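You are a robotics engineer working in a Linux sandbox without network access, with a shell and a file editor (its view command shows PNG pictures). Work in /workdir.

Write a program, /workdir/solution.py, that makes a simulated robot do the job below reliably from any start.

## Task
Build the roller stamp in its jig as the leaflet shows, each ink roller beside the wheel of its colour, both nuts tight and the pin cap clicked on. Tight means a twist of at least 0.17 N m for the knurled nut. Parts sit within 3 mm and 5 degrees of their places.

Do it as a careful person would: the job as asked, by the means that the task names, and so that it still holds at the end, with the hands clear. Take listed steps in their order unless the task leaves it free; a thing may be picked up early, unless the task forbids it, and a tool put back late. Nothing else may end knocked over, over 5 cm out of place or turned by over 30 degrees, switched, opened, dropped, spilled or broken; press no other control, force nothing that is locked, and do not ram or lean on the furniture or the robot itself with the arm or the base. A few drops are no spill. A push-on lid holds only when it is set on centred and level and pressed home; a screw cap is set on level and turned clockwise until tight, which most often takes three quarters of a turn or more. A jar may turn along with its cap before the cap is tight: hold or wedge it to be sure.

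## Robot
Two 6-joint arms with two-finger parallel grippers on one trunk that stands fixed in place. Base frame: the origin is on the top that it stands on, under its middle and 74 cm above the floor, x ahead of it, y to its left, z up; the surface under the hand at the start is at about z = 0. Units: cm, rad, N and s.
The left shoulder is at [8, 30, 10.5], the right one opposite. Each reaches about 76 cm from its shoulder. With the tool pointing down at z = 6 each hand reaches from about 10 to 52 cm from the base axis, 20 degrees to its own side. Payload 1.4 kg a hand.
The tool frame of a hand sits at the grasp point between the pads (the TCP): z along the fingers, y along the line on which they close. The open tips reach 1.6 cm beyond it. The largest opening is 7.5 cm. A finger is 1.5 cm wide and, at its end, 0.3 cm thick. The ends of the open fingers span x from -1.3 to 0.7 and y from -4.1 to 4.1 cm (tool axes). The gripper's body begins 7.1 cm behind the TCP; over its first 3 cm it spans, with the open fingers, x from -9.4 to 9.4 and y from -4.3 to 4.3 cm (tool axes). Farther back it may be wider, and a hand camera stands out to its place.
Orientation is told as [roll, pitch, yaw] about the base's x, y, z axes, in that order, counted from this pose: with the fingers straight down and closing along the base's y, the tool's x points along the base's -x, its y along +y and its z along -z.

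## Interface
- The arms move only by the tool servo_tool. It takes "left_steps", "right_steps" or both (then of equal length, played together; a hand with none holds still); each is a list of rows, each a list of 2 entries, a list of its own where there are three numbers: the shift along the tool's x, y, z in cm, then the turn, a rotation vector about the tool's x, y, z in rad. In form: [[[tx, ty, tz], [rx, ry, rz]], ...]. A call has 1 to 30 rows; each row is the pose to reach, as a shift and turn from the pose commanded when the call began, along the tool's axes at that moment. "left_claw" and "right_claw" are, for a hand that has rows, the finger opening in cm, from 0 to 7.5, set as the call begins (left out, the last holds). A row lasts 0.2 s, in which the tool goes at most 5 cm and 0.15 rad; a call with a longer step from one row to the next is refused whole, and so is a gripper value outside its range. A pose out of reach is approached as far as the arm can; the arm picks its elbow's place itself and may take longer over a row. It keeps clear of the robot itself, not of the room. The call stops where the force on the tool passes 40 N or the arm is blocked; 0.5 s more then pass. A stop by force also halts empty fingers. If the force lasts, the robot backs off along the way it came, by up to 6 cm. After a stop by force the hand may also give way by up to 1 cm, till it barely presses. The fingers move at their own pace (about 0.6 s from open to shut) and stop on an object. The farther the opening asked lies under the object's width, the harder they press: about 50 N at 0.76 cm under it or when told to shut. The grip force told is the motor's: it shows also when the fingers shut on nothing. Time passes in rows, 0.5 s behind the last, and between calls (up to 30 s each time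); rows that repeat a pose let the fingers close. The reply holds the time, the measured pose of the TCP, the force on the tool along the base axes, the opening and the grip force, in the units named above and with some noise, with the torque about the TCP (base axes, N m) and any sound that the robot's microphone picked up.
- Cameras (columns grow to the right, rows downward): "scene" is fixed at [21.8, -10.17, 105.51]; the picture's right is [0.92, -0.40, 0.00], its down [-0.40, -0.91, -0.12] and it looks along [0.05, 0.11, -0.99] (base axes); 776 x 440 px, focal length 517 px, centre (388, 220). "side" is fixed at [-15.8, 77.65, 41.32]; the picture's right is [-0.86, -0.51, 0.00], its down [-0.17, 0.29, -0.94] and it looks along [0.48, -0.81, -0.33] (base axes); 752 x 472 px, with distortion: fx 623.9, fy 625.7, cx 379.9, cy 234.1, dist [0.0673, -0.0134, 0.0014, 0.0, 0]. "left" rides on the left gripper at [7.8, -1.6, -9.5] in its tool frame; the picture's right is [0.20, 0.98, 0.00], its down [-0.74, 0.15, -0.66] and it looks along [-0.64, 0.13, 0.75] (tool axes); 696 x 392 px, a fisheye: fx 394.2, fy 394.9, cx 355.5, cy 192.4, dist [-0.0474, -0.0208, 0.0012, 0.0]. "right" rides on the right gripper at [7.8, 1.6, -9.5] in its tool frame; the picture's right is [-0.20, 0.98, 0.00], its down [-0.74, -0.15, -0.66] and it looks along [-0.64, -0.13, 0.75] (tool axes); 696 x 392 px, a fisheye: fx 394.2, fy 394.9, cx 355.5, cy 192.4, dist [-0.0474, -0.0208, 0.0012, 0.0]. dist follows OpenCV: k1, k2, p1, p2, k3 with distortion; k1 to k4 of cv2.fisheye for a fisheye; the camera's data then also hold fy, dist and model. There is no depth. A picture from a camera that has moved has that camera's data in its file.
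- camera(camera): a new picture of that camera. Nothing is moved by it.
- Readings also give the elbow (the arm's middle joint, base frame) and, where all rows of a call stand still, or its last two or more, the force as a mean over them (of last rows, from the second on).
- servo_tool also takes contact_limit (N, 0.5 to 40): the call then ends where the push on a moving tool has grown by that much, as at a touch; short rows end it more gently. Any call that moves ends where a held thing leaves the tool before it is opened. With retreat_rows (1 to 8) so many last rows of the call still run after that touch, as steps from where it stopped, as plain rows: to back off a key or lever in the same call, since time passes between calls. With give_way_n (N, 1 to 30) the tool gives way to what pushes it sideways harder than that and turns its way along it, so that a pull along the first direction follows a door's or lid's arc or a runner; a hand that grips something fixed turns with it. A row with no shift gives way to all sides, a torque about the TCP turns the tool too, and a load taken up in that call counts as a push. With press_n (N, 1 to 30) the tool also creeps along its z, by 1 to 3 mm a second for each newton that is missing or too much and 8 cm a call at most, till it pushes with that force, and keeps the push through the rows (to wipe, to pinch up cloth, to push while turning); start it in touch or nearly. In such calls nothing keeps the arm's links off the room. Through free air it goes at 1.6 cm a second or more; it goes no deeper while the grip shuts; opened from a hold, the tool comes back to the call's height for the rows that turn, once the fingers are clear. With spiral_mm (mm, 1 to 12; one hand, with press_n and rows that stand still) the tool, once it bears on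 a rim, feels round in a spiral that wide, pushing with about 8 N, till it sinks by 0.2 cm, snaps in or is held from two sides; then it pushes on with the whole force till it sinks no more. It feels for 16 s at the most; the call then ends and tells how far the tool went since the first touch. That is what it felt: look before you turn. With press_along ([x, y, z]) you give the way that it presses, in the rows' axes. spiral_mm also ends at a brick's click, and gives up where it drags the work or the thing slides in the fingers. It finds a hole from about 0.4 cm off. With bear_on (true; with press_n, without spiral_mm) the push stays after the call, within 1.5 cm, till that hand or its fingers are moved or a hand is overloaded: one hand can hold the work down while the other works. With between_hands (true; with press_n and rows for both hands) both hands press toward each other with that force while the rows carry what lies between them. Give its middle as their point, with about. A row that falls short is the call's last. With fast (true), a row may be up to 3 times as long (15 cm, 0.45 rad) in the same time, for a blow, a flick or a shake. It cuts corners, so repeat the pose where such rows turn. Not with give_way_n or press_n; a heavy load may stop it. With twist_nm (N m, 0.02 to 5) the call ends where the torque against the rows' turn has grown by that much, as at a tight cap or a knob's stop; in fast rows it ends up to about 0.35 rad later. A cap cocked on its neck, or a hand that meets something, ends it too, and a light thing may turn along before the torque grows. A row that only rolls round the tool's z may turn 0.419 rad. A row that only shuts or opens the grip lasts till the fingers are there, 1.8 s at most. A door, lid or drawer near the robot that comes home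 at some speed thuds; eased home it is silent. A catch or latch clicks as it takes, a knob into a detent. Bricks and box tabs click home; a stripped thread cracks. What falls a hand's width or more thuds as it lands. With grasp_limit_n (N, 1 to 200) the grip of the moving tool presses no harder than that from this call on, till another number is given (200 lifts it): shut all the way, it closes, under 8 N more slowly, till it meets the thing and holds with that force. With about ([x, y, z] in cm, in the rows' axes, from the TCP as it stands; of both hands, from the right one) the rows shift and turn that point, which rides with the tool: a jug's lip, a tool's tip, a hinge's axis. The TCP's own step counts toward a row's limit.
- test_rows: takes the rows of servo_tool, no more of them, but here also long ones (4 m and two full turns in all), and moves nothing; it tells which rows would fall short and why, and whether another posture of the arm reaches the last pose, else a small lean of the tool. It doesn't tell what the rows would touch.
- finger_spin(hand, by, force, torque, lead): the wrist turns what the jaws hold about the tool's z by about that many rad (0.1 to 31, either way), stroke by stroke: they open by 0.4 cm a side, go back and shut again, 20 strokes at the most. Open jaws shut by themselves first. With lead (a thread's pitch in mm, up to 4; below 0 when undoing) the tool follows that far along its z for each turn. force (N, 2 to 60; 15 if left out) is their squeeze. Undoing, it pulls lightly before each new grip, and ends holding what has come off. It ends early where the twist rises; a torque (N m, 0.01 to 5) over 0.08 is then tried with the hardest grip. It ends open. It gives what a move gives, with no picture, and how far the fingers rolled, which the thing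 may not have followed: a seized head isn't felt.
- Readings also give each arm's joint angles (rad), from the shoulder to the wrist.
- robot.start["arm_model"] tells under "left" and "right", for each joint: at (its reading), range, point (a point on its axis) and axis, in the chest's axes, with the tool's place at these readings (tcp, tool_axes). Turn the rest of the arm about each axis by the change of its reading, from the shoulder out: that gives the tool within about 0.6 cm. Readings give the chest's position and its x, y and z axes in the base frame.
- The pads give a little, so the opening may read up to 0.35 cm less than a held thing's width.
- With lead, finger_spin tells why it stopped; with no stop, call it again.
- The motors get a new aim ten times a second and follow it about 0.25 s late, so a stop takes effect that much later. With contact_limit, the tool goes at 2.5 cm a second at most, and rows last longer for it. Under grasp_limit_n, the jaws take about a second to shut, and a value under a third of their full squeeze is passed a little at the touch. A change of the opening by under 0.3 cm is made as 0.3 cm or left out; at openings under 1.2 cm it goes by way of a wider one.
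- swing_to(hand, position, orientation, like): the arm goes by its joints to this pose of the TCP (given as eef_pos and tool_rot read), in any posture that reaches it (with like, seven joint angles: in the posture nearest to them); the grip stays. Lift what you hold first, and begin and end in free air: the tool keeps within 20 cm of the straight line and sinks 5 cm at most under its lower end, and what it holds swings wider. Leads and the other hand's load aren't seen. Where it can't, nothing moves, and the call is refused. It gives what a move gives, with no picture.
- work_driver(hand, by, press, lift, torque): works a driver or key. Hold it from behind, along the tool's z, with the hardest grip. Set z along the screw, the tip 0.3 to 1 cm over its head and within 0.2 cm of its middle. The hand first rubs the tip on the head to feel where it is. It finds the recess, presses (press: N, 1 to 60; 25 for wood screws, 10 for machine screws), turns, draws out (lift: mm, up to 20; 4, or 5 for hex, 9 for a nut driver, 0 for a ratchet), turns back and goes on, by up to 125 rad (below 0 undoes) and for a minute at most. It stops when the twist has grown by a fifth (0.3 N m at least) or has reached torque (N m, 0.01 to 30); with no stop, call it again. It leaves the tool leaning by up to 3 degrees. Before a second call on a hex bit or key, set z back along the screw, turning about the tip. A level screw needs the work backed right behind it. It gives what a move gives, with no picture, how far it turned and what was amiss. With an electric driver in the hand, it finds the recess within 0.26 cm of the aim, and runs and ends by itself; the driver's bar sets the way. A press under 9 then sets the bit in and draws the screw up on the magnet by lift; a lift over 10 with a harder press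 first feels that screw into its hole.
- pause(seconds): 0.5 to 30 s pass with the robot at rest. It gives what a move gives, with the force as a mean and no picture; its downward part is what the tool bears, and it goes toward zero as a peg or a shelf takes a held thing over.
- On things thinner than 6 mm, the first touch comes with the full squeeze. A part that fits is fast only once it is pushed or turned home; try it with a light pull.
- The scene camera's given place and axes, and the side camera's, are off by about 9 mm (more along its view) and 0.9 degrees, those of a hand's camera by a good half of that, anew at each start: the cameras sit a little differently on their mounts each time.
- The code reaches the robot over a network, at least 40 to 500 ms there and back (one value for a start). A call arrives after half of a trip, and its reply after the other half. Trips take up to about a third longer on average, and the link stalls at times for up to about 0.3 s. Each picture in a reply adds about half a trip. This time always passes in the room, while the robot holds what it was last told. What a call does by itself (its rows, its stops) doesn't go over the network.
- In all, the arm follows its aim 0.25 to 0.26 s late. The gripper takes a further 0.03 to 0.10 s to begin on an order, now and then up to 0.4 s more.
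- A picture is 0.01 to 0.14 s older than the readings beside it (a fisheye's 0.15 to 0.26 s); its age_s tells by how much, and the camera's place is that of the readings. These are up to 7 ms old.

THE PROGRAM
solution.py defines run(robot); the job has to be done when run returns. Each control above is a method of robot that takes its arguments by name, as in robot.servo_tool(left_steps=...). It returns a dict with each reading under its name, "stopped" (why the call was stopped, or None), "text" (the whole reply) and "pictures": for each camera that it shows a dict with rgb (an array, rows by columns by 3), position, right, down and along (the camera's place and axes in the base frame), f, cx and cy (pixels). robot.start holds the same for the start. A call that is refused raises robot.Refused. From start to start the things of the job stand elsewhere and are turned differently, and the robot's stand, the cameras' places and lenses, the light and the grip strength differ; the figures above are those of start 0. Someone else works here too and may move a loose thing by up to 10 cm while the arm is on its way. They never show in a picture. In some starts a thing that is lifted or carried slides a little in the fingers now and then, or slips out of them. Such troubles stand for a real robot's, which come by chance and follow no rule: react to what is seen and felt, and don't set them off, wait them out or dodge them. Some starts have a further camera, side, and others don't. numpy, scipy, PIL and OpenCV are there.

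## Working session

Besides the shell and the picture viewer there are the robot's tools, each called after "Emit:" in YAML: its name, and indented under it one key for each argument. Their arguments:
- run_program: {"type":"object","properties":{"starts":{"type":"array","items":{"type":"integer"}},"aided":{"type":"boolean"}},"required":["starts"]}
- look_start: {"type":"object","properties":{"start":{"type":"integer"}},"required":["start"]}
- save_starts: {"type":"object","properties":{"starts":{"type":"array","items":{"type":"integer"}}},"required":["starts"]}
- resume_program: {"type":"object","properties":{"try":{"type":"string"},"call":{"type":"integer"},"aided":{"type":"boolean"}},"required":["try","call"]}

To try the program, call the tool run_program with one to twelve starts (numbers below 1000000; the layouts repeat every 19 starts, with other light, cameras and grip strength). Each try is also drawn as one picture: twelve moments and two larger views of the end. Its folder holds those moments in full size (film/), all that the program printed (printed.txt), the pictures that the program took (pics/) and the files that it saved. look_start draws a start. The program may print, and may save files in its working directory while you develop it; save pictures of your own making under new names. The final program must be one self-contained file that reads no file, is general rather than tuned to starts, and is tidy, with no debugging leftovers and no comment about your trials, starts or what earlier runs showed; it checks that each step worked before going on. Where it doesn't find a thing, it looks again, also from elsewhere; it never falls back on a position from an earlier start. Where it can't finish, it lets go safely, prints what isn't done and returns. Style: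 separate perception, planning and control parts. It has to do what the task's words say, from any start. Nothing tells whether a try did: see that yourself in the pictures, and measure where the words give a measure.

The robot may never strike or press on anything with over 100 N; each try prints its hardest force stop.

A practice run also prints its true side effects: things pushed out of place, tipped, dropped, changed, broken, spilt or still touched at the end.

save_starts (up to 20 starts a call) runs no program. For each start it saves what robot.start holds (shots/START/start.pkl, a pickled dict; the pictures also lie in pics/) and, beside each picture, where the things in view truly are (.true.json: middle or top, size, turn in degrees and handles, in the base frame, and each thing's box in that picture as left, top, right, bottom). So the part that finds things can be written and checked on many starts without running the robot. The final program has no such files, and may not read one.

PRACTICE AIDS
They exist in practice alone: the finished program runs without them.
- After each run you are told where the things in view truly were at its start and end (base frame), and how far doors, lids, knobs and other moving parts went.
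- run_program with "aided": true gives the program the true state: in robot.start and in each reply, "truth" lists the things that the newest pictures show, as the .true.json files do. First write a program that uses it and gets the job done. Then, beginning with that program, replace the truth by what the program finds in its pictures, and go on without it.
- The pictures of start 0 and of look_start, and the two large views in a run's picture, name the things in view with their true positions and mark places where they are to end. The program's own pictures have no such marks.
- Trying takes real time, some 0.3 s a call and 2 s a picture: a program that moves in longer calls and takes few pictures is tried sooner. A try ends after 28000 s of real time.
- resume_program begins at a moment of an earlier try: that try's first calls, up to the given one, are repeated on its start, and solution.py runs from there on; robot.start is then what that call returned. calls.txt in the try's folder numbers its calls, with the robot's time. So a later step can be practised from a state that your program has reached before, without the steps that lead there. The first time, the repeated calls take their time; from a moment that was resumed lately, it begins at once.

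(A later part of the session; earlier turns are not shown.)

View /tmp/a.png

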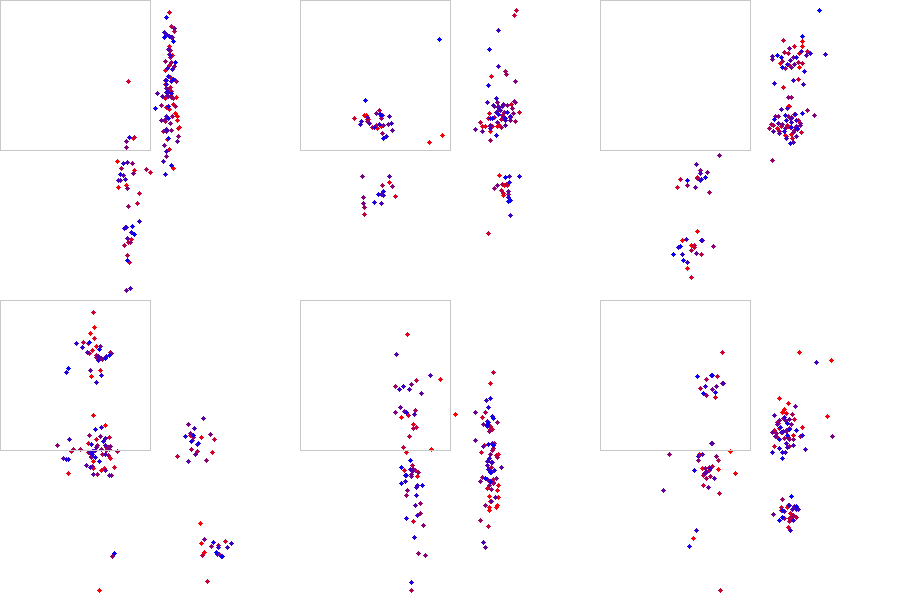

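```bash
cd /workdir && ls && wc -l src/*.py dev/*.py && cat src/00_header.py src/10_geometry.py
```

```text
build.py
dev
pics
runs
shots
solution.py
src
start0
    13 src/00_header.py
   187 src/10_geometry.py
    67 src/15_solids.py
   132 src/20_things.py
   132 src/30_edges.py
   153 src/35_finding.py
   112 src/40_calibration.py
    30 src/45_table.py
   135 src/50_planning.py
    93 src/60_control.py
    68 src/65_hand.py
    29 dev/base.py
    15 dev/e1.py
    39 dev/e2.py
    24 dev/e3.py
    33 dev/fitk.py
    24 dev/fitk2.py
    18 dev/fitk3.py
    47 dev/gauge.py
    55 dev/geo_all.py
    30 dev/geo_finger.py
    51 dev/geo_jig.py
    45 dev/geo_parts.py
    15 dev/geo_rods.py
    31 dev/geofit.py
    13 dev/goq.py
    31 dev/kin.py
    25 dev/landmarks.py
    11 dev/load.py
    19 dev/logging_robot.py
    71 dev/sfm.py
    24 dev/show.py
    25 dev/stiff.py
    23 dev/test_find.py
    24 dev/test_plan.py
    17 dev/util.py
     8 dev/views5.py
    10 dev/viz.py
    19 dev/x1.py
   100 dev/x2.py
  1998 total
"""Builds the roller stamp in its jig."""

from collections import namedtuple
from copy import copy
from functools import lru_cache
from itertools import product

import cv2
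import numpy as np
from scipy import ndimage
from scipy.spatial import ConvexHull
from scipy.spatial.transform import Rotation

# ======================================================================================
# Geometry: poses are 4 x 4 matrices, lengths are in cm
# ======================================================================================

UP = np.array([0.0, 0.0, 1.0])
TOOL_DOWN = np.diag([-1.0, 1.0, -1.0])


def rot(vector):
    return Rotation.from_rotvec(vector).as_matrix()


def rot_log(matrix):
    return Rotation.from_matrix(matrix).as_rotvec()


def pose(position=(0, 0, 0), axes=None):
    out = np.eye(4)
    out[:3, 3] = position
    if axes is not None:
        out[:3, :3] = axes
    return out


def flat_pose(x, y, yaw=0.0, z=0.0):
    return pose((x, y, z), rot([0, 0, yaw]))


def small_pose(step):
    """The pose for a shift (first three numbers) and a rotation vector (last three)."""
    return pose(step[:3], rot(step[3:6]))


def pose_step(origin, target):
    """The shift and turn, in the axes of `origin`, that lead to `target`."""
    relative = inverse(origin) @ target
    return np.r_[relative[:3, 3], rot_log(relative[:3, :3])]


def inverse(frame):
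    return pose(-frame[:3, :3].T @ frame[:3, 3], frame[:3, :3].T)


def apply(frame, points):
    return np.asarray(points, float) @ frame[:3, :3].T + frame[:3, 3]


def shifted(frame, shift):
    return pose(frame[:3, 3] + shift, frame[:3, :3])


def unit(vectors):
    return vectors / (np.linalg.norm(vectors, axis=-1, keepdims=True) + 1e-12)


def apart(frame, other):
    """The level distance between two poses."""
    return np.linalg.norm(frame[:2, 3] - other[:2, 3])


def heading(frame):
    return np.arctan2(frame[1, 0], frame[0, 0])


def wrap(angle):
    return (angle + np.pi) % (2 * np.pi) - np.pi


def jacobian(function, x, step=1e-4):
    base = function(x)
    return np.stack([(function(x + step * e) - base) / step for e in np.eye(len(x))], -1)


class Kinematics:
    """Closed-form kinematics of one arm, for single poses or stacks of them."""

    JOINTS = [0, 1, 3, 4, 5, 6]
    SQUARE = np.array([0, 0, np.pi / 2, np.pi / 2, np.pi / 2, 0])

    def __init__(self, start, side):
        model = start["arm_model"][side]
        self.limits = np.array(model["range"])[self.JOINTS]
        points = np.array(model["point"] + [model["tcp"]])[self.JOINTS + [7]]
        points = points + np.round(start["chest position"], 1)
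        axes = unit(np.array(model["axis"])[self.JOINTS])
        for j, turn in enumerate(self.SQUARE - np.array(model["at"])[self.JOINTS]):
            spin = rot(axes[j] * turn)
            points[j + 1:] = (points[j + 1:] - points[j]) @ spin.T + points[j]
            axes[j + 1:] = axes[j + 1:] @ spin.T
        self.hand = np.sign(axes[0, 2])
        self.base = np.r_[points[0, :2], 0.0]
        wrist = np.array([points[5, 0], points[5, 1], points[4, 2]])
        self.links = np.diff([self.base, *points[1:4], wrist], axis=0) * [1, 0, 1]
        self.tool = TOOL_DOWN @ (points[6] - wrist) * [1, 0, 1]
        self.stand = np.eye(4)

    def displaced(self, step):
        """The same arm, shifted and leaning a little about its foot."""
        other = copy(self)
        other.stand = pose(self.base) @ small_pose(step) @ pose(-self.base)
        return other

    def chain(self, q):
        """The tool's pose, and the points of shoulder, elbow, wrist pitch and wrist centre."""
        q = np.asarray(q, float) - self.SQUARE
        swing = self.hand * q[..., 0]
        pitch = np.cumsum(q[..., :4] * [0, 1, 1, 1], axis=-1)
        out = np.cumsum(np.cos(pitch) * self.links[:, 0] + np.sin(pitch) * self.links[:, 2], -1)
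        high = np.cumsum(np.cos(pitch) * self.links[:, 2] - np.sin(pitch) * self.links[:, 0], -1)
        points = self.base + np.stack([out * np.cos(swing)[..., None], out * np.sin(swing)[..., None], high], -1)
        angles = np.stack([pitch[..., 3], -self.hand * q[..., 4], -self.hand * q[..., 5]], -1)
        axes = rot(swing[..., None] * UP) @ Rotation.from_euler("YXZ", angles).as_matrix() @ TOOL_DOWN
        frame = np.zeros(q.shape[:-1] + (4, 4))
        frame[..., :3, :3] = axes
        frame[..., :3, 3] = points[..., 3, :] + axes @ self.tool
        frame[..., 3, 3] = 1
        return self.stand @ frame, apply(self.stand, points)

    def forward(self, q):
        return self.chain(q)[0]

    def loads(self, q):
        """How hard the arm's weight turns each joint, in units of what is usual there."""
        tool, (shoulder, elbow, wrist, centre) = self.chain(q)
        out, hand = rot(self.hand * q[0] * UP)[0] * [1, -1, 0], apply(tool, (-2, 0, -9))
        return np.array([0, (1.2 * elbow + 1.3 * wrist + 0.75 * hand - 3.25 * shoulder) @ out / 100,
                         (0.8 * wrist + 0.75 * hand - 1.55 * elbow) @ out / 40, (hand - wrist) @ out / 10,
                         np.cross(out, hand - centre)[2] * self.hand / 10, 0])

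    def solve(self, frame):
        """Joint angles for a pose, and their least room to a limit (negative: out of reach)."""
        frame = inverse(self.stand) @ frame
        axes = frame[..., :3, :3]
        wrist = frame[..., :3, 3] - axes @ self.tool - self.base
        swing = np.arctan2(wrist[..., 1], wrist[..., 0])
        local = rot(-swing[..., None] * UP) @ axes @ TOOL_DOWN
        pitch, roll, spin = np.moveaxis(Rotation.from_matrix(local).as_euler("YXZ"), -1, 0)
        shoulder, upper, fore, drop = self.links
        out = np.hypot(wrist[..., 0], wrist[..., 1]) - shoulder[0] - np.sin(pitch) * drop[2]
        high = wrist[..., 2] - shoulder[2] - np.cos(pitch) * drop[2]
        a, b, span = np.linalg.norm(upper), np.linalg.norm(fore), np.hypot(out, high)
        stretch = (span ** 2 - a ** 2 - b ** 2) / (2 * a * b)
        bend = np.arccos(np.clip(stretch, -1, 1))
        lean = np.arctan2(out, high) - np.arctan2(b * np.sin(bend), a + b * np.cos(bend))
        q2 = lean - np.arctan2(upper[0], upper[2])
        q3 = lean + bend - np.arctan2(fore[0], fore[2]) - q2
        q = np.stack([self.hand * swing, q2, q3, pitch - q2 - q3, -self.hand * roll, -self.hand * spin], -1)
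        q = q + self.SQUARE
        room = np.minimum(q - self.limits[:, 0], self.limits[:, 1] - q).min(-1)
        return q, np.minimum(room, 3 * (0.95 - stretch))


class Camera:
    """A camera's lens (pinhole, radial or fisheye) and its pose as the robot tells it."""

    def __init__(self, picture):
        axes = np.column_stack([picture["right"], picture["down"], picture["along"]])
        self.told = pose(picture["position"], rot(rot_log(axes)))
        self.focal = np.array([picture["f"], picture.get("fy", picture["f"])])
        self.centre = np.array([picture["cx"], picture["cy"]])
        self.fisheye = picture.get("model") == "fisheye"
        dist = np.asarray(picture.get("dist", np.zeros(4)), float)
        self.terms = np.r_[dist[:4][::-1] if self.fisheye else dist[:2][::-1], 1.0]
        self.size = np.array(picture["rgb"].shape[1::-1])

    def project(self, points):
        """Pixels of points that are given in the camera's own axes."""
        off = np.hypot(points[..., 0], points[..., 1]) + 1e-9
        angle = np.minimum(np.arctan2(off, points[..., 2]), 1.25)
        radius = angle if self.fisheye else np.tan(np.minimum(angle, 1.0))
        radius = radius * np.polyval(self.terms, radius ** 2)
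        return points[..., :2] * (radius / off)[..., None] * self.focal + self.centre

    def rays(self, pixels):
        """Unit rays through pixels, in the camera's own axes."""
        plane = (np.asarray(pixels, float) - self.centre) / self.focal
        seen = np.hypot(plane[..., 0], plane[..., 1]) + 1e-9
        radius = seen
        for _ in range(8):
            radius = np.minimum(seen / np.polyval(self.terms, radius ** 2), 1.3)
        angle = radius if self.fisheye else np.arctan(radius)
        return np.concatenate([plane * (np.sin(angle) / seen)[..., None], np.cos(angle)[..., None]], -1)

    def shows(self, pixels, border=0.0):
        return np.all((pixels >= border) & (pixels <= self.size - 1 - border), axis=-1)
```

```bash
cd /workdir && cat src/15_solids.py src/20_things.py src/30_edges.py
```

```text
class Solid:
    """A convex body of one material: it hides things, shows an outline and can be bumped into."""

    def __init__(self, corners, material="any", traced=True):
        hull = ConvexHull(corners)
        self.corners, self.material, self.traced = hull.points, material, traced
        self.planes, face = np.unique(np.round(hull.equations, 6) + 0.0, axis=0, return_inverse=True)
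        face = face.ravel()
        pairs = [(*np.delete(simplex, k), face[i], face[j])
                 for i, (simplex, beside) in enumerate(zip(hull.simplices, hull.neighbors))
                 for k, j in enumerate(beside) if face[i] < face[j]]
        self.edges = np.array(pairs)

    def moved(self, frame, traced=None):
        other = copy(self)
        other.corners = apply(frame, self.corners)
        normals = self.planes[:, :3] @ frame[:3, :3].T
        other.planes = np.column_stack([normals, self.planes[:, 3] - normals @ frame[:3, 3]])
        other.traced = self.traced if traced is None else traced
        return other

    def distance(self, points):
        """How far points lie outside, at least (negative inside)."""
        return (points @ self.planes[:, :3].T + self.planes[:, 3]).max(-1)

    def depth(self, rays):
        """How far unit rays from the origin go until they meet the body (inf: they miss it)."""
        out = np.full(len(rays), np.inf)
        middle = self.corners.mean(0)
        size = np.linalg.norm(self.corners - middle, axis=1).max()
        close = middle @ middle - (rays @ middle) ** 2 < size ** 2
        slope = rays[close] @ self.planes[:, :3].T
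        reach = -self.planes[:, 3] / np.where(np.abs(slope) < 1e-9, 1e-9, slope)
        enter = np.where(slope < 0, reach, 0.0).max(-1)
        leave = np.where(slope >= 0, reach, np.inf).min(-1)
        out[close] = np.where((enter < leave) & (enter > 0), enter, np.inf)
        return out

    def outline(self, spacing):
        """Points on the outline as the origin sees it, `spacing` rad apart, and outward normals."""
        facing = self.planes[:, 3] > 0
        edges = self.edges[facing[self.edges[:, 2]] != facing[self.edges[:, 3]]]
        a, b = self.corners[edges[:, 0]], self.corners[edges[:, 1]]
        ends = np.r_[0.0, np.cumsum(np.linalg.norm(unit(a) - unit(b), axis=1))]
        marks = np.arange(spacing / 2, ends[-1], spacing)
        k = np.searchsorted(ends, marks) - 1
        share = (marks - ends[k]) / (ends[k + 1] - ends[k])
        normals = unit(np.cross(a, b))[k]
        return a[k] + (b - a)[k] * share[:, None], -normals * np.sign(normals @ self.corners.mean(0))[:, None]


def box(xs, ys, zs, material="any", traced=True):
    return Solid(np.array(list(product(xs, ys, zs)), float), material, traced)


def drum(radius, zs, material="any", ys=(0.0,), x=0.0, traced=True, sides=32):
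    """An upright cylinder; with several radii a barrel, with two ys a bar with round ends."""
    angles = np.linspace(0, 2 * np.pi, sides, endpoint=False)
    radii = np.broadcast_to(radius, len(zs)) * (1 + (np.pi / sides) ** 2 / 3)
    return Solid(np.array([(x + r * np.cos(a), y + r * np.sin(a), z)
                           for r, z in zip(radii, zs) for y in ys for a in angles]), material, traced)


def moved(solids, frame, traced=None):
    return [solid.moved(frame, traced) for solid in solids]


# ======================================================================================
# The things of the job: their looks, their sizes and the leaflet's order
# ======================================================================================

# Brightness, red over green and green over blue (logarithms, against the table top), and how
# much the brightness varies.
MATERIALS = {
    "table": ((0.0, 0.0, 0.0), 0.2),
    "wood": ((-0.3, 0.25, 0.32), 0.15),
    "stop": ((-0.75, 0.3, 0.17), 0.15),
    "steel": ((0.0, -0.03, -0.06), 0.6),
    "rod": ((-0.35, 0.0, 0.0), 0.6),
    "finger": ((-1.1, 0.0, 0.0), 0.25),
    "black": ((-1.1, -0.03, -0.06), 0.25),
    "bore": ((-1.5, 0.0, 0.0), 0.3),
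    "hub": ((0.15, 0.0, 0.0), 0.2),
    "tread": ((-0.4, 0.15, 0.15), 0.25),
    "brass": ((-0.5, 0.18, 0.75), 0.5),
    "brown": ((-0.8, 0.45, 0.08), 0.25),
    "red": ((-0.6, 0.95, 0.0), 0.25),
    "yellow": ((-0.25, 0.14, 0.85), 0.25),
    "green": ((-0.55, -0.63, 0.46), 0.25),
    "blue": ((-0.5, -0.37, -0.55), 0.25),
    "purple": ((-0.45, 0.35, -0.68), 0.25),
}
COLOURS = ("red", "yellow", "green", "blue", "purple")

# The jig's frame has its origin on the table under the stamp, and y along the stamp.
Rod = namedtuple("Rod", "y radius top")
AXLE, PIN, POST = Rod(6.25, 0.4, 12.3), Rod(2.57, 0.3, 12.4), Rod(-6.25, 0.4, 12.3)
RODS = (AXLE, PIN, POST)
FLOOR, COLLAR, PITCH, DECK = 1.6, 0.4, 1.9, 11.6


def jig_solids():
    solids = [box((-3.97, 3.97), (-10.48, 10.48), (0, 1.16), "wood"),
              drum(1.6, (1.16, FLOOR), "steel", (AXLE.y, POST.y)),
              drum(0.8, (FLOOR, FLOOR + COLLAR), ys=(AXLE.y,), traced=False, sides=12)]
    for rod in RODS:
        solids.append(drum(rod.radius - np.array([0, 0, 0.11]), (FLOOR, rod.top - 0.25, rod.top), "rod", (rod.y,), sides=16))
    for end in (-1, 1):
        solids.append(box((-1.18, 1.18), (7.83 * end, 9.09 * end), (1.16, 1.57), "stop"))
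        for side in (-1, 1):
            solids.append(box((1.6 * side, 2.78 * side), (3.81 * end, 6.19 * end), (1.16, 1.57), "stop"))
            solids.append(drum(0.31, (1.16, 1.31), "steel", (9.6 * end,), 3.0 * side, sides=12))
    return solids


def leaflet_solid():
    """The leaflet with the room under it; its origin is the middle of its lower edge."""
    sheet = np.array(list(product([0.0], (-21.2, 21.2), (0.0, 31.7)))) @ rot([0, 0.45, 0]).T
    return Solid(np.vstack([sheet, sheet * [1, 1, 0] + [0.5, 0, 0]]), traced=False)


def stand_solids():
    """The robot's mast and the feet of its arms, in the base frame."""
    solids = [drum(5.6, (0, 5.0), traced=False, sides=12), drum(4.2, (5.0, 30.0), x=-1.0, traced=False, sides=12)]
    for y in (-30.0, 30.0):
        solids += [box((2.3, 9.7), (y - 10.2, y + 10.2), (0, 0.6), traced=False),
                   drum(4.8, (0, 14.0), ys=(y,), x=6.0, traced=False, sides=12)]
    return solids


def bore(radius, height, y=0.0):
    return drum(radius, (height, height + 0.01), "bore", (y,), sides=20)


class Shape:
    """A kind of part, with its origin under its middle; the fingertips go `pinch` above that."""

    def __init__(self, name, material, radius, height, pinch, solids, ys=(0.0,)):
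        self.name, self.material, self.solids = name, material, solids
        self.radius, self.height, self.pinch = radius, height, pinch
        self.hull = drum(radius, (0, height), ys=ys, sides=12, traced=False)


WHEELS = [Shape(f"{colour} wheel", colour, 2.45, 1.2, 0.15, [
    drum(2.3, (0, 1.19), "tread", traced=False), drum(2.15, (1.19, 1.2), colour), bore(0.45, 1.2)])
    for colour in COLOURS]
ROLLERS = [Shape(f"{colour} roller", colour, 1.2, 1.9, 0.4, [
    drum((1.05, 1.2, 1.2, 1.05), (0.28, 0.4, 1.5, 1.62), colour), drum(0.78, (0.04, 1.86), "hub"), bore(0.36, 1.86)])
    for colour in COLOURS]
SPACER = Shape("spacer", "black", 1.0, 0.7, 0.05, [drum(1.0, (0.04, 0.66), "black"), drum(0.45, (0.66, 0.67), traced=False)])
GRIP = Shape("grip", "brown", 1.5, 9.6, 7.0, [drum((1.41, 1.5, 1.41), (0.02, 4.8, 9.58), "brown"), bore(0.45, 9.58)])
PLATE = Shape("side plate", "steel", 1.6, 0.4, -0.4, [
    drum(1.6, (0.39, 0.4), "steel", (AXLE.y, POST.y)), drum(1.59, (0, 0.39), "stop", (AXLE.y, POST.y), traced=False),
    *(bore(rod.radius + 0.045, 0.4, rod.y) for rod in RODS)], ys=(AXLE.y, POST.y))
NUT = Shape("nut", "brass", 1.2, 1.2, 0.25, [drum(1.2, (0.03, 1.15), "brass"), bore(0.42, 1.15)])
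CAP = Shape("pin cap", "black", 0.7, 1.4, 0.35, [drum((0.7, 0.7, 0.5, 0.2), (0.03, 1.2, 1.32, 1.4), "black")])
ROUND_SHAPES = [*WHEELS, *ROLLERS, SPACER, GRIP, NUT, CAP]
PLATE_REST = 1.2

Step = namedtuple("Step", "shape y seat top")


def leaflet_steps():
    """Each part with the place of its origin in the jig, and the height at which it meets its rod."""
    steps = []
    for level, wheel in enumerate(WHEELS):
        seat = FLOOR + COLLAR + level * PITCH
        if level:
            steps.append(Step(SPACER, AXLE.y, seat - SPACER.height, AXLE.top))
        steps.append(Step(wheel, AXLE.y, seat, AXLE.top))
    steps += [Step(roller, PIN.y, FLOOR + level * PITCH, PIN.top) for level, roller in enumerate(ROLLERS)]
    return steps + [Step(GRIP, POST.y, FLOOR, POST.top), Step(PLATE, 0.0, DECK - PLATE.height, AXLE.top + 0.3),
                    Step(NUT, AXLE.y, DECK, AXLE.top), Step(NUT, POST.y, DECK, POST.top), Step(CAP, PIN.y, DECK, PIN.top)]


# Sections through a finger, from its tip: z, front x, back x, inner y and outer y.
FINGER = ((1.58, 0.72, -0.49, -0.013, 0.29), (-1.1, 0.72, -2.865, 0.074, 0.763),
          (-4.77, 0.7, -6.14, 0.318, 2.306), (-6.3, 0.75, -9.4, 0.35, 2.5))


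@lru_cache(maxsize=None)
def finger_slabs(side):
    return [Solid(np.array([(x, side * y, z) for z, front, back, inner, outer in FINGER[k:k + 2]
                            for x, y in ((front, inner), (front, outer), (back, inner), (back, outer - 0.1))]),
                  *(("finger", True) if k < 2 else ("any", False))) for k in range(3)]


def finger_solids(width, traced=False):
    """What a hand's camera sees of its own gripper, in the tool's axes."""
    slabs = [slab.moved(pose((0, side * width / 2, 0)), traced and slab.traced)
             for side in (-1, 1) for slab in finger_slabs(side)]
    return slabs + [box((-9.4, 0.9), (-4.5, 4.5), (-9, -5.7), traced=False)]


def camera_mount(side):
    """The pose in which a hand's camera is meant to sit on the tool."""
    place = np.array([7.8, -1.6 if side == "left" else 1.6, -9.5])
    along, right = -unit(place + 0.34 * UP), unit(np.cross(UP, place))
    return pose(place, np.column_stack([right, np.cross(along, right), along]))
# ======================================================================================
# Perception: pictures, and fitting the outlines of known shapes to them
# ======================================================================================

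EDGE_NOISE = 1.5


class View:
    """A picture with its camera's best known pose; `tones` are brightness and two colour axes."""

    def __init__(self, picture):
        self.camera = Camera(picture)
        self.pose = self.camera.told
        self.rgb = picture["rgb"].astype(np.float32)
        self.linear = 255 * (self.rgb / 255) ** 2.2
        logs = np.log(self.rgb + 12.0)
        tones = np.dstack([logs.mean(-1), logs[..., 0] - logs[..., 1], logs[..., 1] - logs[..., 2]])
        sample = tones[::4, ::4].reshape(-1, 3)
        sample = sample[sample[:, 0] > np.percentile(sample[:, 0], 45)]
        self.tones = tones - np.median(sample, axis=0)

    def darkness(self, size):
        """How much darker each pixel is than its surroundings, for marks under `size` pixels wide."""
        light = cv2.GaussianBlur(self.tones[..., 0], (0, 0), 0.6)
        return cv2.morphologyEx(light, cv2.MORPH_BLACKHAT, np.ones((size, size), np.uint8))

    def pixels(self, points):
        return self.camera.project(apply(inverse(self.pose), points))

    def ground(self, pixels, height):
        """Where the rays through pixels come down to a height."""
        rays = self.camera.rays(pixels) @ self.pose[:3, :3].T
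        reach = (height - self.pose[2, 3]) / np.minimum(rays[..., 2], -1e-3)
        return self.pose[:3, 3] + rays * reach[..., None]


def sample(image, pixels):
    """The image at a grid (rows by columns by 2) of pixels."""
    pixels = pixels.astype(np.float32)
    return cv2.remap(image, pixels[..., 0], pixels[..., 1], cv2.INTER_CUBIC, borderMode=cv2.BORDER_REPLICATE)


def nearest_solid(solids, rays):
    """For each ray, the index of the first solid that it meets (-1: none) and the distance."""
    depths = np.array([solid.depth(rays) for solid in solids])
    return np.where(np.isfinite(depths.min(0)), depths.argmin(0), -1), depths.min(0)


Edges = namedtuple("Edges", "points pixels normals contrast owner")


def contrast_filter(inside, outside):
    """Weights on the tones that give 1 for the step between two materials; zeros if it is unsure."""
    (tone_in, spread_in), (tone_out, spread_out) = MATERIALS[inside], MATERIALS[outside]
    step = np.subtract(tone_out, tone_in)
    weights = step / np.array([spread_in ** 2 + spread_out ** 2, 0.015, 0.015])
    return weights / (weights @ step) if weights @ step > 2.0 else np.zeros(3)


def visible_edges(camera, solids, spacing, room=2.0):
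    """The outline points of the traced solids (in the camera's axes) that show against something else."""
    outlines = [(k, *solid.outline(spacing / camera.focal[0])) for k, solid in enumerate(solids) if solid.traced]
    owner = np.concatenate([np.full(len(points), k) for k, points, _ in outlines])
    points, outward = (np.concatenate([outline[i] for outline in outlines]) for i in (1, 2))
    pixels = camera.project(points)
    keep = camera.shows(pixels, 3.0) & (points[:, 2] > 0.5)
    owner, points, outward, pixels = owner[keep], points[keep], outward[keep], pixels[keep]
    along = unit(camera.project(points + 0.01 * np.cross(unit(points), outward)) - pixels)
    normals = along[:, ::-1] * [1, -1]
    normals *= np.sign(np.sum(normals * (camera.project(points + 0.01 * outward) - pixels), 1))[:, None]
    probes = pixels + normals * np.array([-room, -0.4, 0.4, room])[:, None, None]
    hit, depth = (a.reshape(4, -1) for a in nearest_solid(solids, camera.rays(probes.reshape(-1, 2))))
    seen = np.array([solid.material for solid in solids] + ["table"])[hit]
    keep = (hit[1] == owner) & (seen[0] == seen[1]) & (seen[2] == seen[3]) & (seen[1] != seen[2])
    keep &= (depth[2] > np.linalg.norm(points, axis=1) - 0.25) & (seen[2] != "any")
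    pairs = list(zip(seen[1][keep], seen[2][keep]))
    filters = {pair: contrast_filter(*pair) for pair in set(pairs)}
    contrast = np.array([filters[pair] for pair in pairs]).reshape(-1, 3)
    return Edges(points[keep], pixels[keep], normals[keep], contrast, owner[keep])


def find_edges(view, edges, reach):
    """How far along its normal each edge is seen (px), and whether it is seen at all."""
    offsets = np.arange(-np.ceil(reach) - 3, np.ceil(reach) + 3.1, 0.5)
    grid = edges.pixels[:, None] + edges.normals[:, None] * offsets[:, None]
    beside = edges.normals[:, None, ::-1] * [1, -1]
    tones = sum(sample(view.tones, grid + k * beside) for k in (-1, 0, 1)) / 3
    colours = sum(sample(view.linear, grid + k * beside) for k in (-1, 0, 1)) / 3
    slope = 6 * ndimage.gaussian_filter1d(tones, 1.6, axis=1, order=1)
    strength = np.where(edges.contrast.any(1)[:, None], np.einsum("nsc,nc->ns", slope, edges.contrast),
                        np.linalg.norm(slope, axis=2) / 0.4)
    peaks = (strength >= np.roll(strength, 1, 1)) & (strength >= np.roll(strength, -1, 1)) & (np.abs(offsets) <= reach)
    score = np.where(peaks, np.minimum(strength, 1.2) * np.exp(-0.5 * (offsets / reach) ** 2), 0.0)
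    best, rows = np.clip(score.argmax(1), 5, len(offsets) - 6), np.arange(len(score))[:, None]
    window = best[:, None] + np.arange(-4, 5)
    profile = colours[rows, window]
    across = profile[:, -3:].mean(1) - profile[:, :3].mean(1)
    rise = np.maximum(np.einsum("nsc,nc->ns", np.diff(profile, axis=1), across), 0.0) ** 2 + 1e-6
    found = np.sum(rise * (offsets[window][:, :-1] + 0.25), 1) / rise.sum(1)
    return found, (score.max(1) > 0.2) & view.camera.shows(edges.pixels + edges.normals * found[:, None], 2.0)


Fit = namedtuple("Fit", "x information support count")


def fit_outline(view, solids, placing, spread, reaches, fixed=(), guess=None, spacing=2.5):
    """Finds the x for which `solids`, put into the camera's axes by placing(x), match the picture.

    x is expected at zero with the covariance `spread`; `fixed` solids are in the camera's axes
    already. `support` is the share of the `count` expected outline points that were matched.
    """
    prior = np.linalg.inv(spread)
    x = np.zeros(len(prior)) if guess is None else guess
    for reach in reaches:
        edges = visible_edges(view.camera, moved(solids, placing(x)) + list(fixed), spacing)
        if len(edges.points) < 8:
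            return Fit(x, 0 * prior, 0.0, 0)
        points = apply(inverse(placing(x)), edges.points)
        found, seen = find_edges(view, edges, reach)

        def misses(at):
            return np.sum((view.camera.project(apply(placing(at), points)) - edges.pixels) * edges.normals, 1) - found

        slope = jacobian(misses, x)
        for scale in np.geomspace(reach, max(0.35, reach / 5), 5):
            miss = misses(x)
            weights = seen / (1 + (miss / scale) ** 2) ** 2 / EDGE_NOISE ** 2
            information = slope.T @ (slope * weights[:, None])
            x = x - np.linalg.solve(information + prior, slope.T @ (weights * miss) + prior @ x)
    return Fit(x, information, float(np.mean(seen & (np.abs(misses(x)) < 0.9))), len(points))
```

```bash
cd /workdir && cat src/35_finding.py src/40_calibration.py src/45_table.py
```

```text
# ======================================================================================
# Perception: finding things on the table
# ======================================================================================

Sighting = namedtuple("Sighting", "shape pose score")


def material_mask(view, material):
    """The pixels that may show a material."""
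    tones = cv2.GaussianBlur(view.tones, (0, 0), 0.7)
    if material == "black":
        return (view.darkness(31) > 0.42) & (tones[..., 0] < -0.45) & (np.hypot(tones[..., 1], tones[..., 2]) < 0.25)
    hue = unit(np.array(MATERIALS[material][0][1:]))
    along, across = tones[..., 1:] @ hue, tones[..., 1:] @ [-hue[1], hue[0]]
    return (along > (0.13 if material == "brown" else 0.2)) & (np.abs(across) < 0.04 + 0.22 * along)


def blobs(mask):
    """The convex hulls of the patches in a mask."""
    mask = cv2.morphologyEx(mask.astype(np.uint8), cv2.MORPH_CLOSE, np.ones((3, 3), np.uint8))
    return [cv2.convexHull(contour) for contour in cv2.findContours(mask, cv2.RETR_EXTERNAL, cv2.CHAIN_APPROX_NONE)[0]
            if len(contour) > 5]


def expected_tones(view, solids, pixels):
    """The tones that solids in the base frame would give to a grid of pixels (nan where they could
    be anything), as bright as they show within their range; and which solid each pixel shows."""
    hit, _ = nearest_solid(moved(solids, inverse(view.pose)), view.camera.rays(pixels.reshape(-1, 2)))
    hit, light = hit.reshape(pixels.shape[:2]), sample(view.tones[..., 0], pixels)
    tones = np.zeros((*hit.shape, 3))
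    for k in np.unique(hit[hit >= 0]):
        tone, spread = MATERIALS.get(solids[k].material, ([np.nan] * 3, 0.0))
        tones[hit == k] = np.clip(light[hit == k].mean(), tone[0] - spread, tone[0] + spread), *tone[1:]
    return tones, hit


def resemblance(view, solids, around=(), slack=0.1):
    """How well the picture correlates with these solids on their surroundings (1 at best), and
    at which shift in pixels; `slack` is the largest shift tried, as a share of their size."""
    corners = view.pixels(np.vstack([solid.corners for solid in solids]))
    low, high = corners.min(0), corners.max(0)
    size = (high - low).min()
    xs, ys = np.linspace(low - 0.2 * size - 1, high + 0.2 * size + 1, 26).T
    pixels = np.stack(np.meshgrid(xs, ys), -1)
    expected, hit = expected_tones(view, [*solids, *around], pixels)
    known = np.isfinite(expected[..., 0]) & view.camera.shows(pixels)
    if (known & (hit >= 0) & (hit < len(solids))).sum() < 30:
        return 0.0, np.zeros(2)
    expected, cell = np.nan_to_num(expected, nan=-0.5), np.array([ys[1] - ys[0], xs[1] - xs[0]])
    expected = np.dstack([ndimage.gaussian_filter(expected[..., k], blur / cell + 0.3)
                          for k, blur in enumerate((0.5, 1.1, 1.1))])
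    shifts = np.array(list(product(np.linspace(-1, 1, 5), repeat=2))) * slack * size
    a, b = expected[known], sample(view.tones, pixels[known] + shifts[:, None])
    a, b = ((tones - tones.mean(-2, keepdims=True)) * [0.5, 1, 1] for tones in (a, b))
    scores = np.sum(a * b, axis=(1, 2)) / np.sqrt(np.sum(a * a) * np.sum(b * b, axis=(1, 2)) + 1e-9)
    return float(scores.max()), shifts[scores.argmax()]


def in_sight(view, points, around):
    """Whether points within the robot's reach show in the picture, past the solids around."""
    local = apply(inverse(view.pose), points)
    _, depth = nearest_solid(moved(around, inverse(view.pose)), unit(local))
    near = (points[:, 0] > -10) & (np.hypot(points[:, 0], np.abs(points[:, 1]) - 30) < 75)
    return near & view.camera.shows(view.camera.project(local)) & (depth > np.linalg.norm(local, axis=1))


def find_round_parts(view, shapes, around=()):
    """Upright round parts that the picture seems to show; `around` are solids known to be there."""
    hulls = {material: blobs(material_mask(view, material)) for material in {shape.material for shape in shapes}}
    sightings = []
    for shape in shapes:
        for hull in hulls[shape.material]:
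            moments = cv2.moments(hull)
            middle = np.array([moments["m10"], moments["m01"]]) / (moments["m00"] + 1e-9)
            height = shape.height if shape in WHEELS else shape.height / 2
            x, y, _ = view.ground(middle, height)
            place = flat_pose(x, y)
            outline = cv2.convexHull(view.pixels(apply(place, shape.hull.corners)).astype(np.float32))
            area = moments["m00"] + cv2.arcLength(hull, True) / 2
            if 0.35 < area / (cv2.contourArea(outline) + 1e-9) < 2.2:
                if in_sight(view, np.array([[x, y, height]]), around)[0]:
                    score, shift = resemblance(view, moved(shape.solids, place), around, 0.16)
                    sightings.append(Sighting(shape, flat_pose(*view.ground(middle + shift, height)[:2]), score))
    kept = []
    for new in sorted(sightings, key=lambda sighting: -sighting.score):
        if new.score > 0.6 and all(apart(new.pose, old.pose) > max(new.shape.radius, old.shape.radius) for old in kept):
            kept.append(new)
    return kept


def top_view(view, image, height, step):
    """The image as seen from above on the plane at a height, and the place of each of its pixels."""
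    x, y = np.meshgrid(np.arange(0, 70, step), np.arange(-60, 70, step))
    places = np.stack([x, y, np.full_like(x, height)], -1)
    pixels = view.pixels(places)
    return np.where(view.camera.shows(pixels), sample(image.astype(np.float32), pixels), 0), places


def find_jig(view):
    """The pose of the jig's wooden board, but for half a turn; None if it doesn't show."""
    wood, places = top_view(view, material_mask(view, "wood"), 1.0, 0.3)
    clear, _ = top_view(view, view.tones[..., 0] > -0.85, 1.0, 0.3)
    grid = np.stack(np.meshgrid(*[np.arange(-45, 46) * 0.3] * 2, [0.0]), -1)[:, :, 0]
    best = []
    for yaw in np.arange(-np.pi / 2, np.pi / 2, 0.04):
        x, y, _ = np.abs(np.moveaxis(grid @ rot(UP * yaw), -1, 0))
        board, rim = (x < 4.0) & (y < 10.5), (x < 5.5) & (y < 12.0)
        sign = np.where(board, (x > 2.8) | (y > 9.0), -1.0 * rim).astype(np.float32)
        scores = cv2.filter2D(clear * (2 * wood - 1), -1, sign, borderType=cv2.BORDER_CONSTANT)
        shown = cv2.filter2D(wood, -1, np.maximum(sign, 0), borderType=cv2.BORDER_CONSTANT) / np.maximum(sign, 0).sum()
        scores = np.where(shown > 0.35, scores / np.abs(sign).sum(), 0)
        best.append((scores.max(), *places.reshape(-1, 3)[scores.argmax(), :2], yaw))
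    return flat_pose(*max(best)[1:]) if max(best)[0] > 0.4 else None


def find_leaflet(view, jig):
    """The pose of the leaflet: the lowest line of its print is the first long one beyond the jig."""
    grid = np.stack(np.meshgrid(np.arange(8, 36, 0.1), np.arange(-40, 40, 0.25), [0.7]), -1)[:, :, 0]
    lines = []
    for yaw in np.arange(-0.3, 0.3, 0.01):
        frame = flat_pose(*jig[:2, 3], yaw)
        light = sample(view.tones[..., 0], view.pixels(apply(frame, grid)))
        ridge = ndimage.gaussian_filter(light, (3.0, 2.0), order=(0, 2)) / 0.002
        quarters = ndimage.uniform_filter1d(np.clip(ridge, -0.3, 1), 40, axis=0, mode="constant")
        quarters = np.array([np.roll(quarters, shift, axis=0) for shift in (-61, -20, 20, 61)])
        cover = (quarters.mean(0) + quarters.min(0)) / 2
        lines += [(cover[row, k], frame @ flat_pose(grid[row, k, 0] - 0.35, grid[row, k, 1]))
                  for k, row in enumerate(cover.argmax(0))]
    strongest = max(cover for cover, _ in lines)
    first = min(frame[0, 3] for cover, frame in lines if cover > 0.72 * strongest)
    return max((line for line in lines if line[1][0, 3] < first + 2.0), key=lambda line: line[0])[1]


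def find_plate(view, around):
    """The side plate, from the row of its three holes; None if it doesn't show."""
    height = PLATE_REST + PLATE.height
    light, places = top_view(view, view.tones[..., 0], height, 0.1)
    colour, _ = top_view(view, np.hypot(view.tones[..., 1], view.tones[..., 2]), height, 0.1)
    ring = cv2.circle(np.zeros((21, 21), np.uint8), (10, 10), 9, 1, 1)
    light = cv2.GaussianBlur(light, (0, 0), 1.5)
    dots = np.where(cv2.dilate(colour, ring) < 0.3, cv2.erode(light, ring) - light, 0)
    peaks = (dots > 0.06) & (dots >= cv2.dilate(dots, np.ones((9, 9), np.uint8)))
    holes, strength = places[peaks], dots[peaks]
    clear = in_sight(view, holes + UP * 0.2, around)
    holes, strength = holes[clear], strength[clear]
    gaps = np.linalg.norm(holes[:, None] - holes, axis=2)
    rows = []
    for a, b in np.argwhere(np.abs(gaps - (AXLE.y - POST.y)) < 0.45):
        misses = np.linalg.norm(holes - holes[a] - (holes[b] - holes[a]) * (AXLE.y - PIN.y) / (AXLE.y - POST.y), axis=1)
        if misses.min() < 0.3:
            (x, y, _), (dx, dy, _) = (holes[a] + holes[b]) / 2, holes[a] - holes[b]
            rows.append((strength[[a, b, misses.argmin()]].min(), x, y, np.arctan2(-dx, dy)))
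    return Sighting(PLATE, flat_pose(*max(rows)[1:], PLATE_REST), 1.0) if rows else None
# ======================================================================================
# Perception: where the jig, the hands and their cameras truly are
# ======================================================================================

SIDES = ("left", "right")


class Calibration:
    """A Kalman filter over the jig's pose, the errors of both arms, and the part last looked at."""

    # An arm's errors, as expected and how far they may be off: offsets of its joints that last, offsets
    # that hold only near the present posture, its camera's mount, its stand, and its joints' sag.
    EXPECTED = np.array([np.zeros(6)] * 4 + [[0, 0.008, 0.005, 0.01, 0.02, 0]])
    SPREAD = np.array([[0.012, 0.015, 0.015, 0.02, 0.02, 0.03], [0.0015, 0.0015, 0.002, 0.002, 0.002, 0.0025],
                       [0.4, 0.4, 0.6, 0.006, 0.006, 0.006], [0.4, 0.4, 0.25, 0.01, 0.012, 0.001],
                       [0.001, 0.008, 0.008, 0.01, 0.015, 0.001]])

    def __init__(self, start):
        self.nominal = {side: Kinematics(start, side) for side in SIDES}
        self.state = np.r_[np.zeros(3), np.tile(self.EXPECTED.ravel(), 2), np.zeros(3)]
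        self.spread = np.diag(np.r_[3.0, 3.0, 0.08, np.tile(self.SPREAD.ravel(), 2), np.ones(3)] ** 2)
        self.posture = {side: np.zeros(6) for side in SIDES}

    @staticmethod
    def slots(side):
        return 3 + 30 * SIDES.index(side) + np.arange(30).reshape(5, 6)

    @property
    def jig(self):
        return flat_pose(*self.state[:3])

    def errors(self, side, state):
        return (self.state if state is None else state)[self.slots(side)]

    def kinematics(self, side, state=None):
        return self.nominal[side].displaced(self.errors(side, state)[3])

    def offsets(self, side, joints, state=None):
        lasting, local, _, _, sag = self.errors(side, state)
        return lasting + local + sag * self.nominal[side].loads(joints)

    def mount(self, side, state=None):
        return camera_mount(side) @ small_pose(self.errors(side, state)[2])

    def camera(self, view, state=None):
        joints = view.joints + self.offsets(view.side, view.joints, state)
        return self.kinematics(view.side, state).forward(joints) @ self.mount(view.side, state)

    def place(self, view):
        """Gives a hand's new picture its pose; the further the arm has moved, the less local offsets hold."""
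        local = self.slots(view.side)[1]
        kept = 0.9 * np.exp(-np.linalg.norm(view.joints - self.posture[view.side]) / 0.4)
        self.posture[view.side] = view.joints
        self.state[local] *= kept
        self.spread[local] *= kept
        self.spread[:, local] *= kept
        self.spread[local, local] += (1 - kept ** 2) * self.SPREAD[1] ** 2
        view.pose = self.camera(view)

    def learn(self, view, solids, camera_at, reaches, least, fixed=(), guesses=(None,)):
        """Fits solids to a picture, given the camera's pose among them as a function of the state."""
        camera = camera_at(self.state)
        slope = jacobian(lambda state: pose_step(camera, camera_at(state)), self.state)
        spread = slope @ self.spread @ slope.T + np.diag([0.01] * 3 + [0.0007] * 3) ** 2
        fits = []
        for guess in guesses:
            fits.append(fit_outline(view, solids, lambda x: inverse(camera @ small_pose(x)), spread, reaches, fixed, guess))
            if fits[-1].support > least + 0.15:
                break
        fit = self.last = max(fits, key=lambda fit: fit.support)
        prior = np.linalg.inv(spread)
        if fit.support < least or fit.x @ prior @ fit.x > 60:
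            return False
        gain = self.spread @ slope.T @ prior
        self.state = self.state + gain @ fit.x
        self.spread = self.spread - gain @ (spread - np.linalg.inv(prior + fit.information)) @ gain.T
        view.pose = self.camera(view)
        return True

    def learn_mount(self, view):
        guesses = [np.r_[x, y, np.zeros(4)] for x, y in product((0.0, 0.6, -0.6), repeat=2)]
        return self.learn(view, finger_solids(view.width, True), lambda state: self.mount(view.side, state),
                          (24, 12, 6, 3, 2), 0.7, guesses=guesses)

    def learn_jig(self, view, solids, fixed, rough=None):
        """`rough` is where the jig seems to be in this picture, if it may be far from where it's expected."""
        guess = None if rough is None else pose_step(view.pose, self.jig @ inverse(rough) @ view.pose)
        return self.learn(view, solids, lambda state: inverse(flat_pose(*state[:3])) @ self.camera(view, state),
                          (5, 2.5, 2) if rough is None else (12, 8, 5, 3, 2), 0.5, fixed, [guess])

    def learn_part(self, view, part, fixed):
        """The exact pose of a part that was sighted roughly; None if its outline isn't there."""
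        height = part.pose[2, 3]
        self.state[-3:] = *part.pose[:2, 3], heading(part.pose)
        self.spread[-3:], self.spread[:, -3:] = 0.0, 0.0
        self.spread[-3:, -3:] = np.diag([2.0, 2.0, 0.1 if part.shape is PLATE else 0.001]) ** 2
        if self.learn(view, part.shape.solids, lambda state: inverse(flat_pose(*state[-3:], height)) @ self.camera(view, state),
                      (8, 4, 2.5, 2), 0.55, fixed):
            return flat_pose(*self.state[-3:], height)
        return None

    def fit_held(self, view, shape, held, fixed):
        """The pose of a part in the tool's axes, where it's expected at `held`; None if it isn't there."""
        pinch = held @ pose(UP * (shape.pinch + 0.4))

        def at(x):
            return pinch @ small_pose(x) @ inverse(pinch) @ held

        spread = np.diag([0.2, 0.04, 0.12, 0.008, 0.04, 0.008]) ** 2
        mount = inverse(self.mount(view.side))
        fit = self.last = fit_outline(view, shape.solids, lambda x: mount @ at(x), spread, (10, 5, 2.5, 2), fixed)
        return at(fit.x) if fit.support > 0.45 else None
class Table:
    """What is known to stand where: the jig with the steps built so far, the leaflet, the loose parts."""

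    JIG, STAND, LEAFLET = jig_solids(), stand_solids(), leaflet_solid()
    BARS = box((-1.7, 1.7), (-5.0, 5.0), (0, PLATE_REST), traced=False)

    def __init__(self, calibration):
        self.calibration = calibration
        self.leaflet = self.bars = None
        self.loose, self.built = [], []

    def stamp(self):
        """The jig and what is built on it, in the jig's frame."""
        return self.JIG + [solid for step in self.built
                           for solid in moved(step.shape.solids, pose((0, step.y, step.seat)), False)]

    def fixtures(self):
        placed = ((self.LEAFLET, self.leaflet), (self.BARS, self.bars))
        return self.STAND + [solid.moved(frame) for solid, frame in placed if frame is not None]

    def hulls(self, without=None):
        return [part.shape.hull.moved(part.pose) for part in self.loose if part is not without]

    def scenery(self, without=None):
        """All that may hide a part or show behind it."""
        return moved(self.stamp(), self.calibration.jig, False) + self.fixtures() + self.hulls(without)

    def obstacles(self, without=None):
        built = [step.shape.hull.moved(pose((0, step.y, step.seat))) for step in self.built]
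        return moved(self.JIG + built, self.calibration.jig) + self.fixtures() + self.hulls(without)
```

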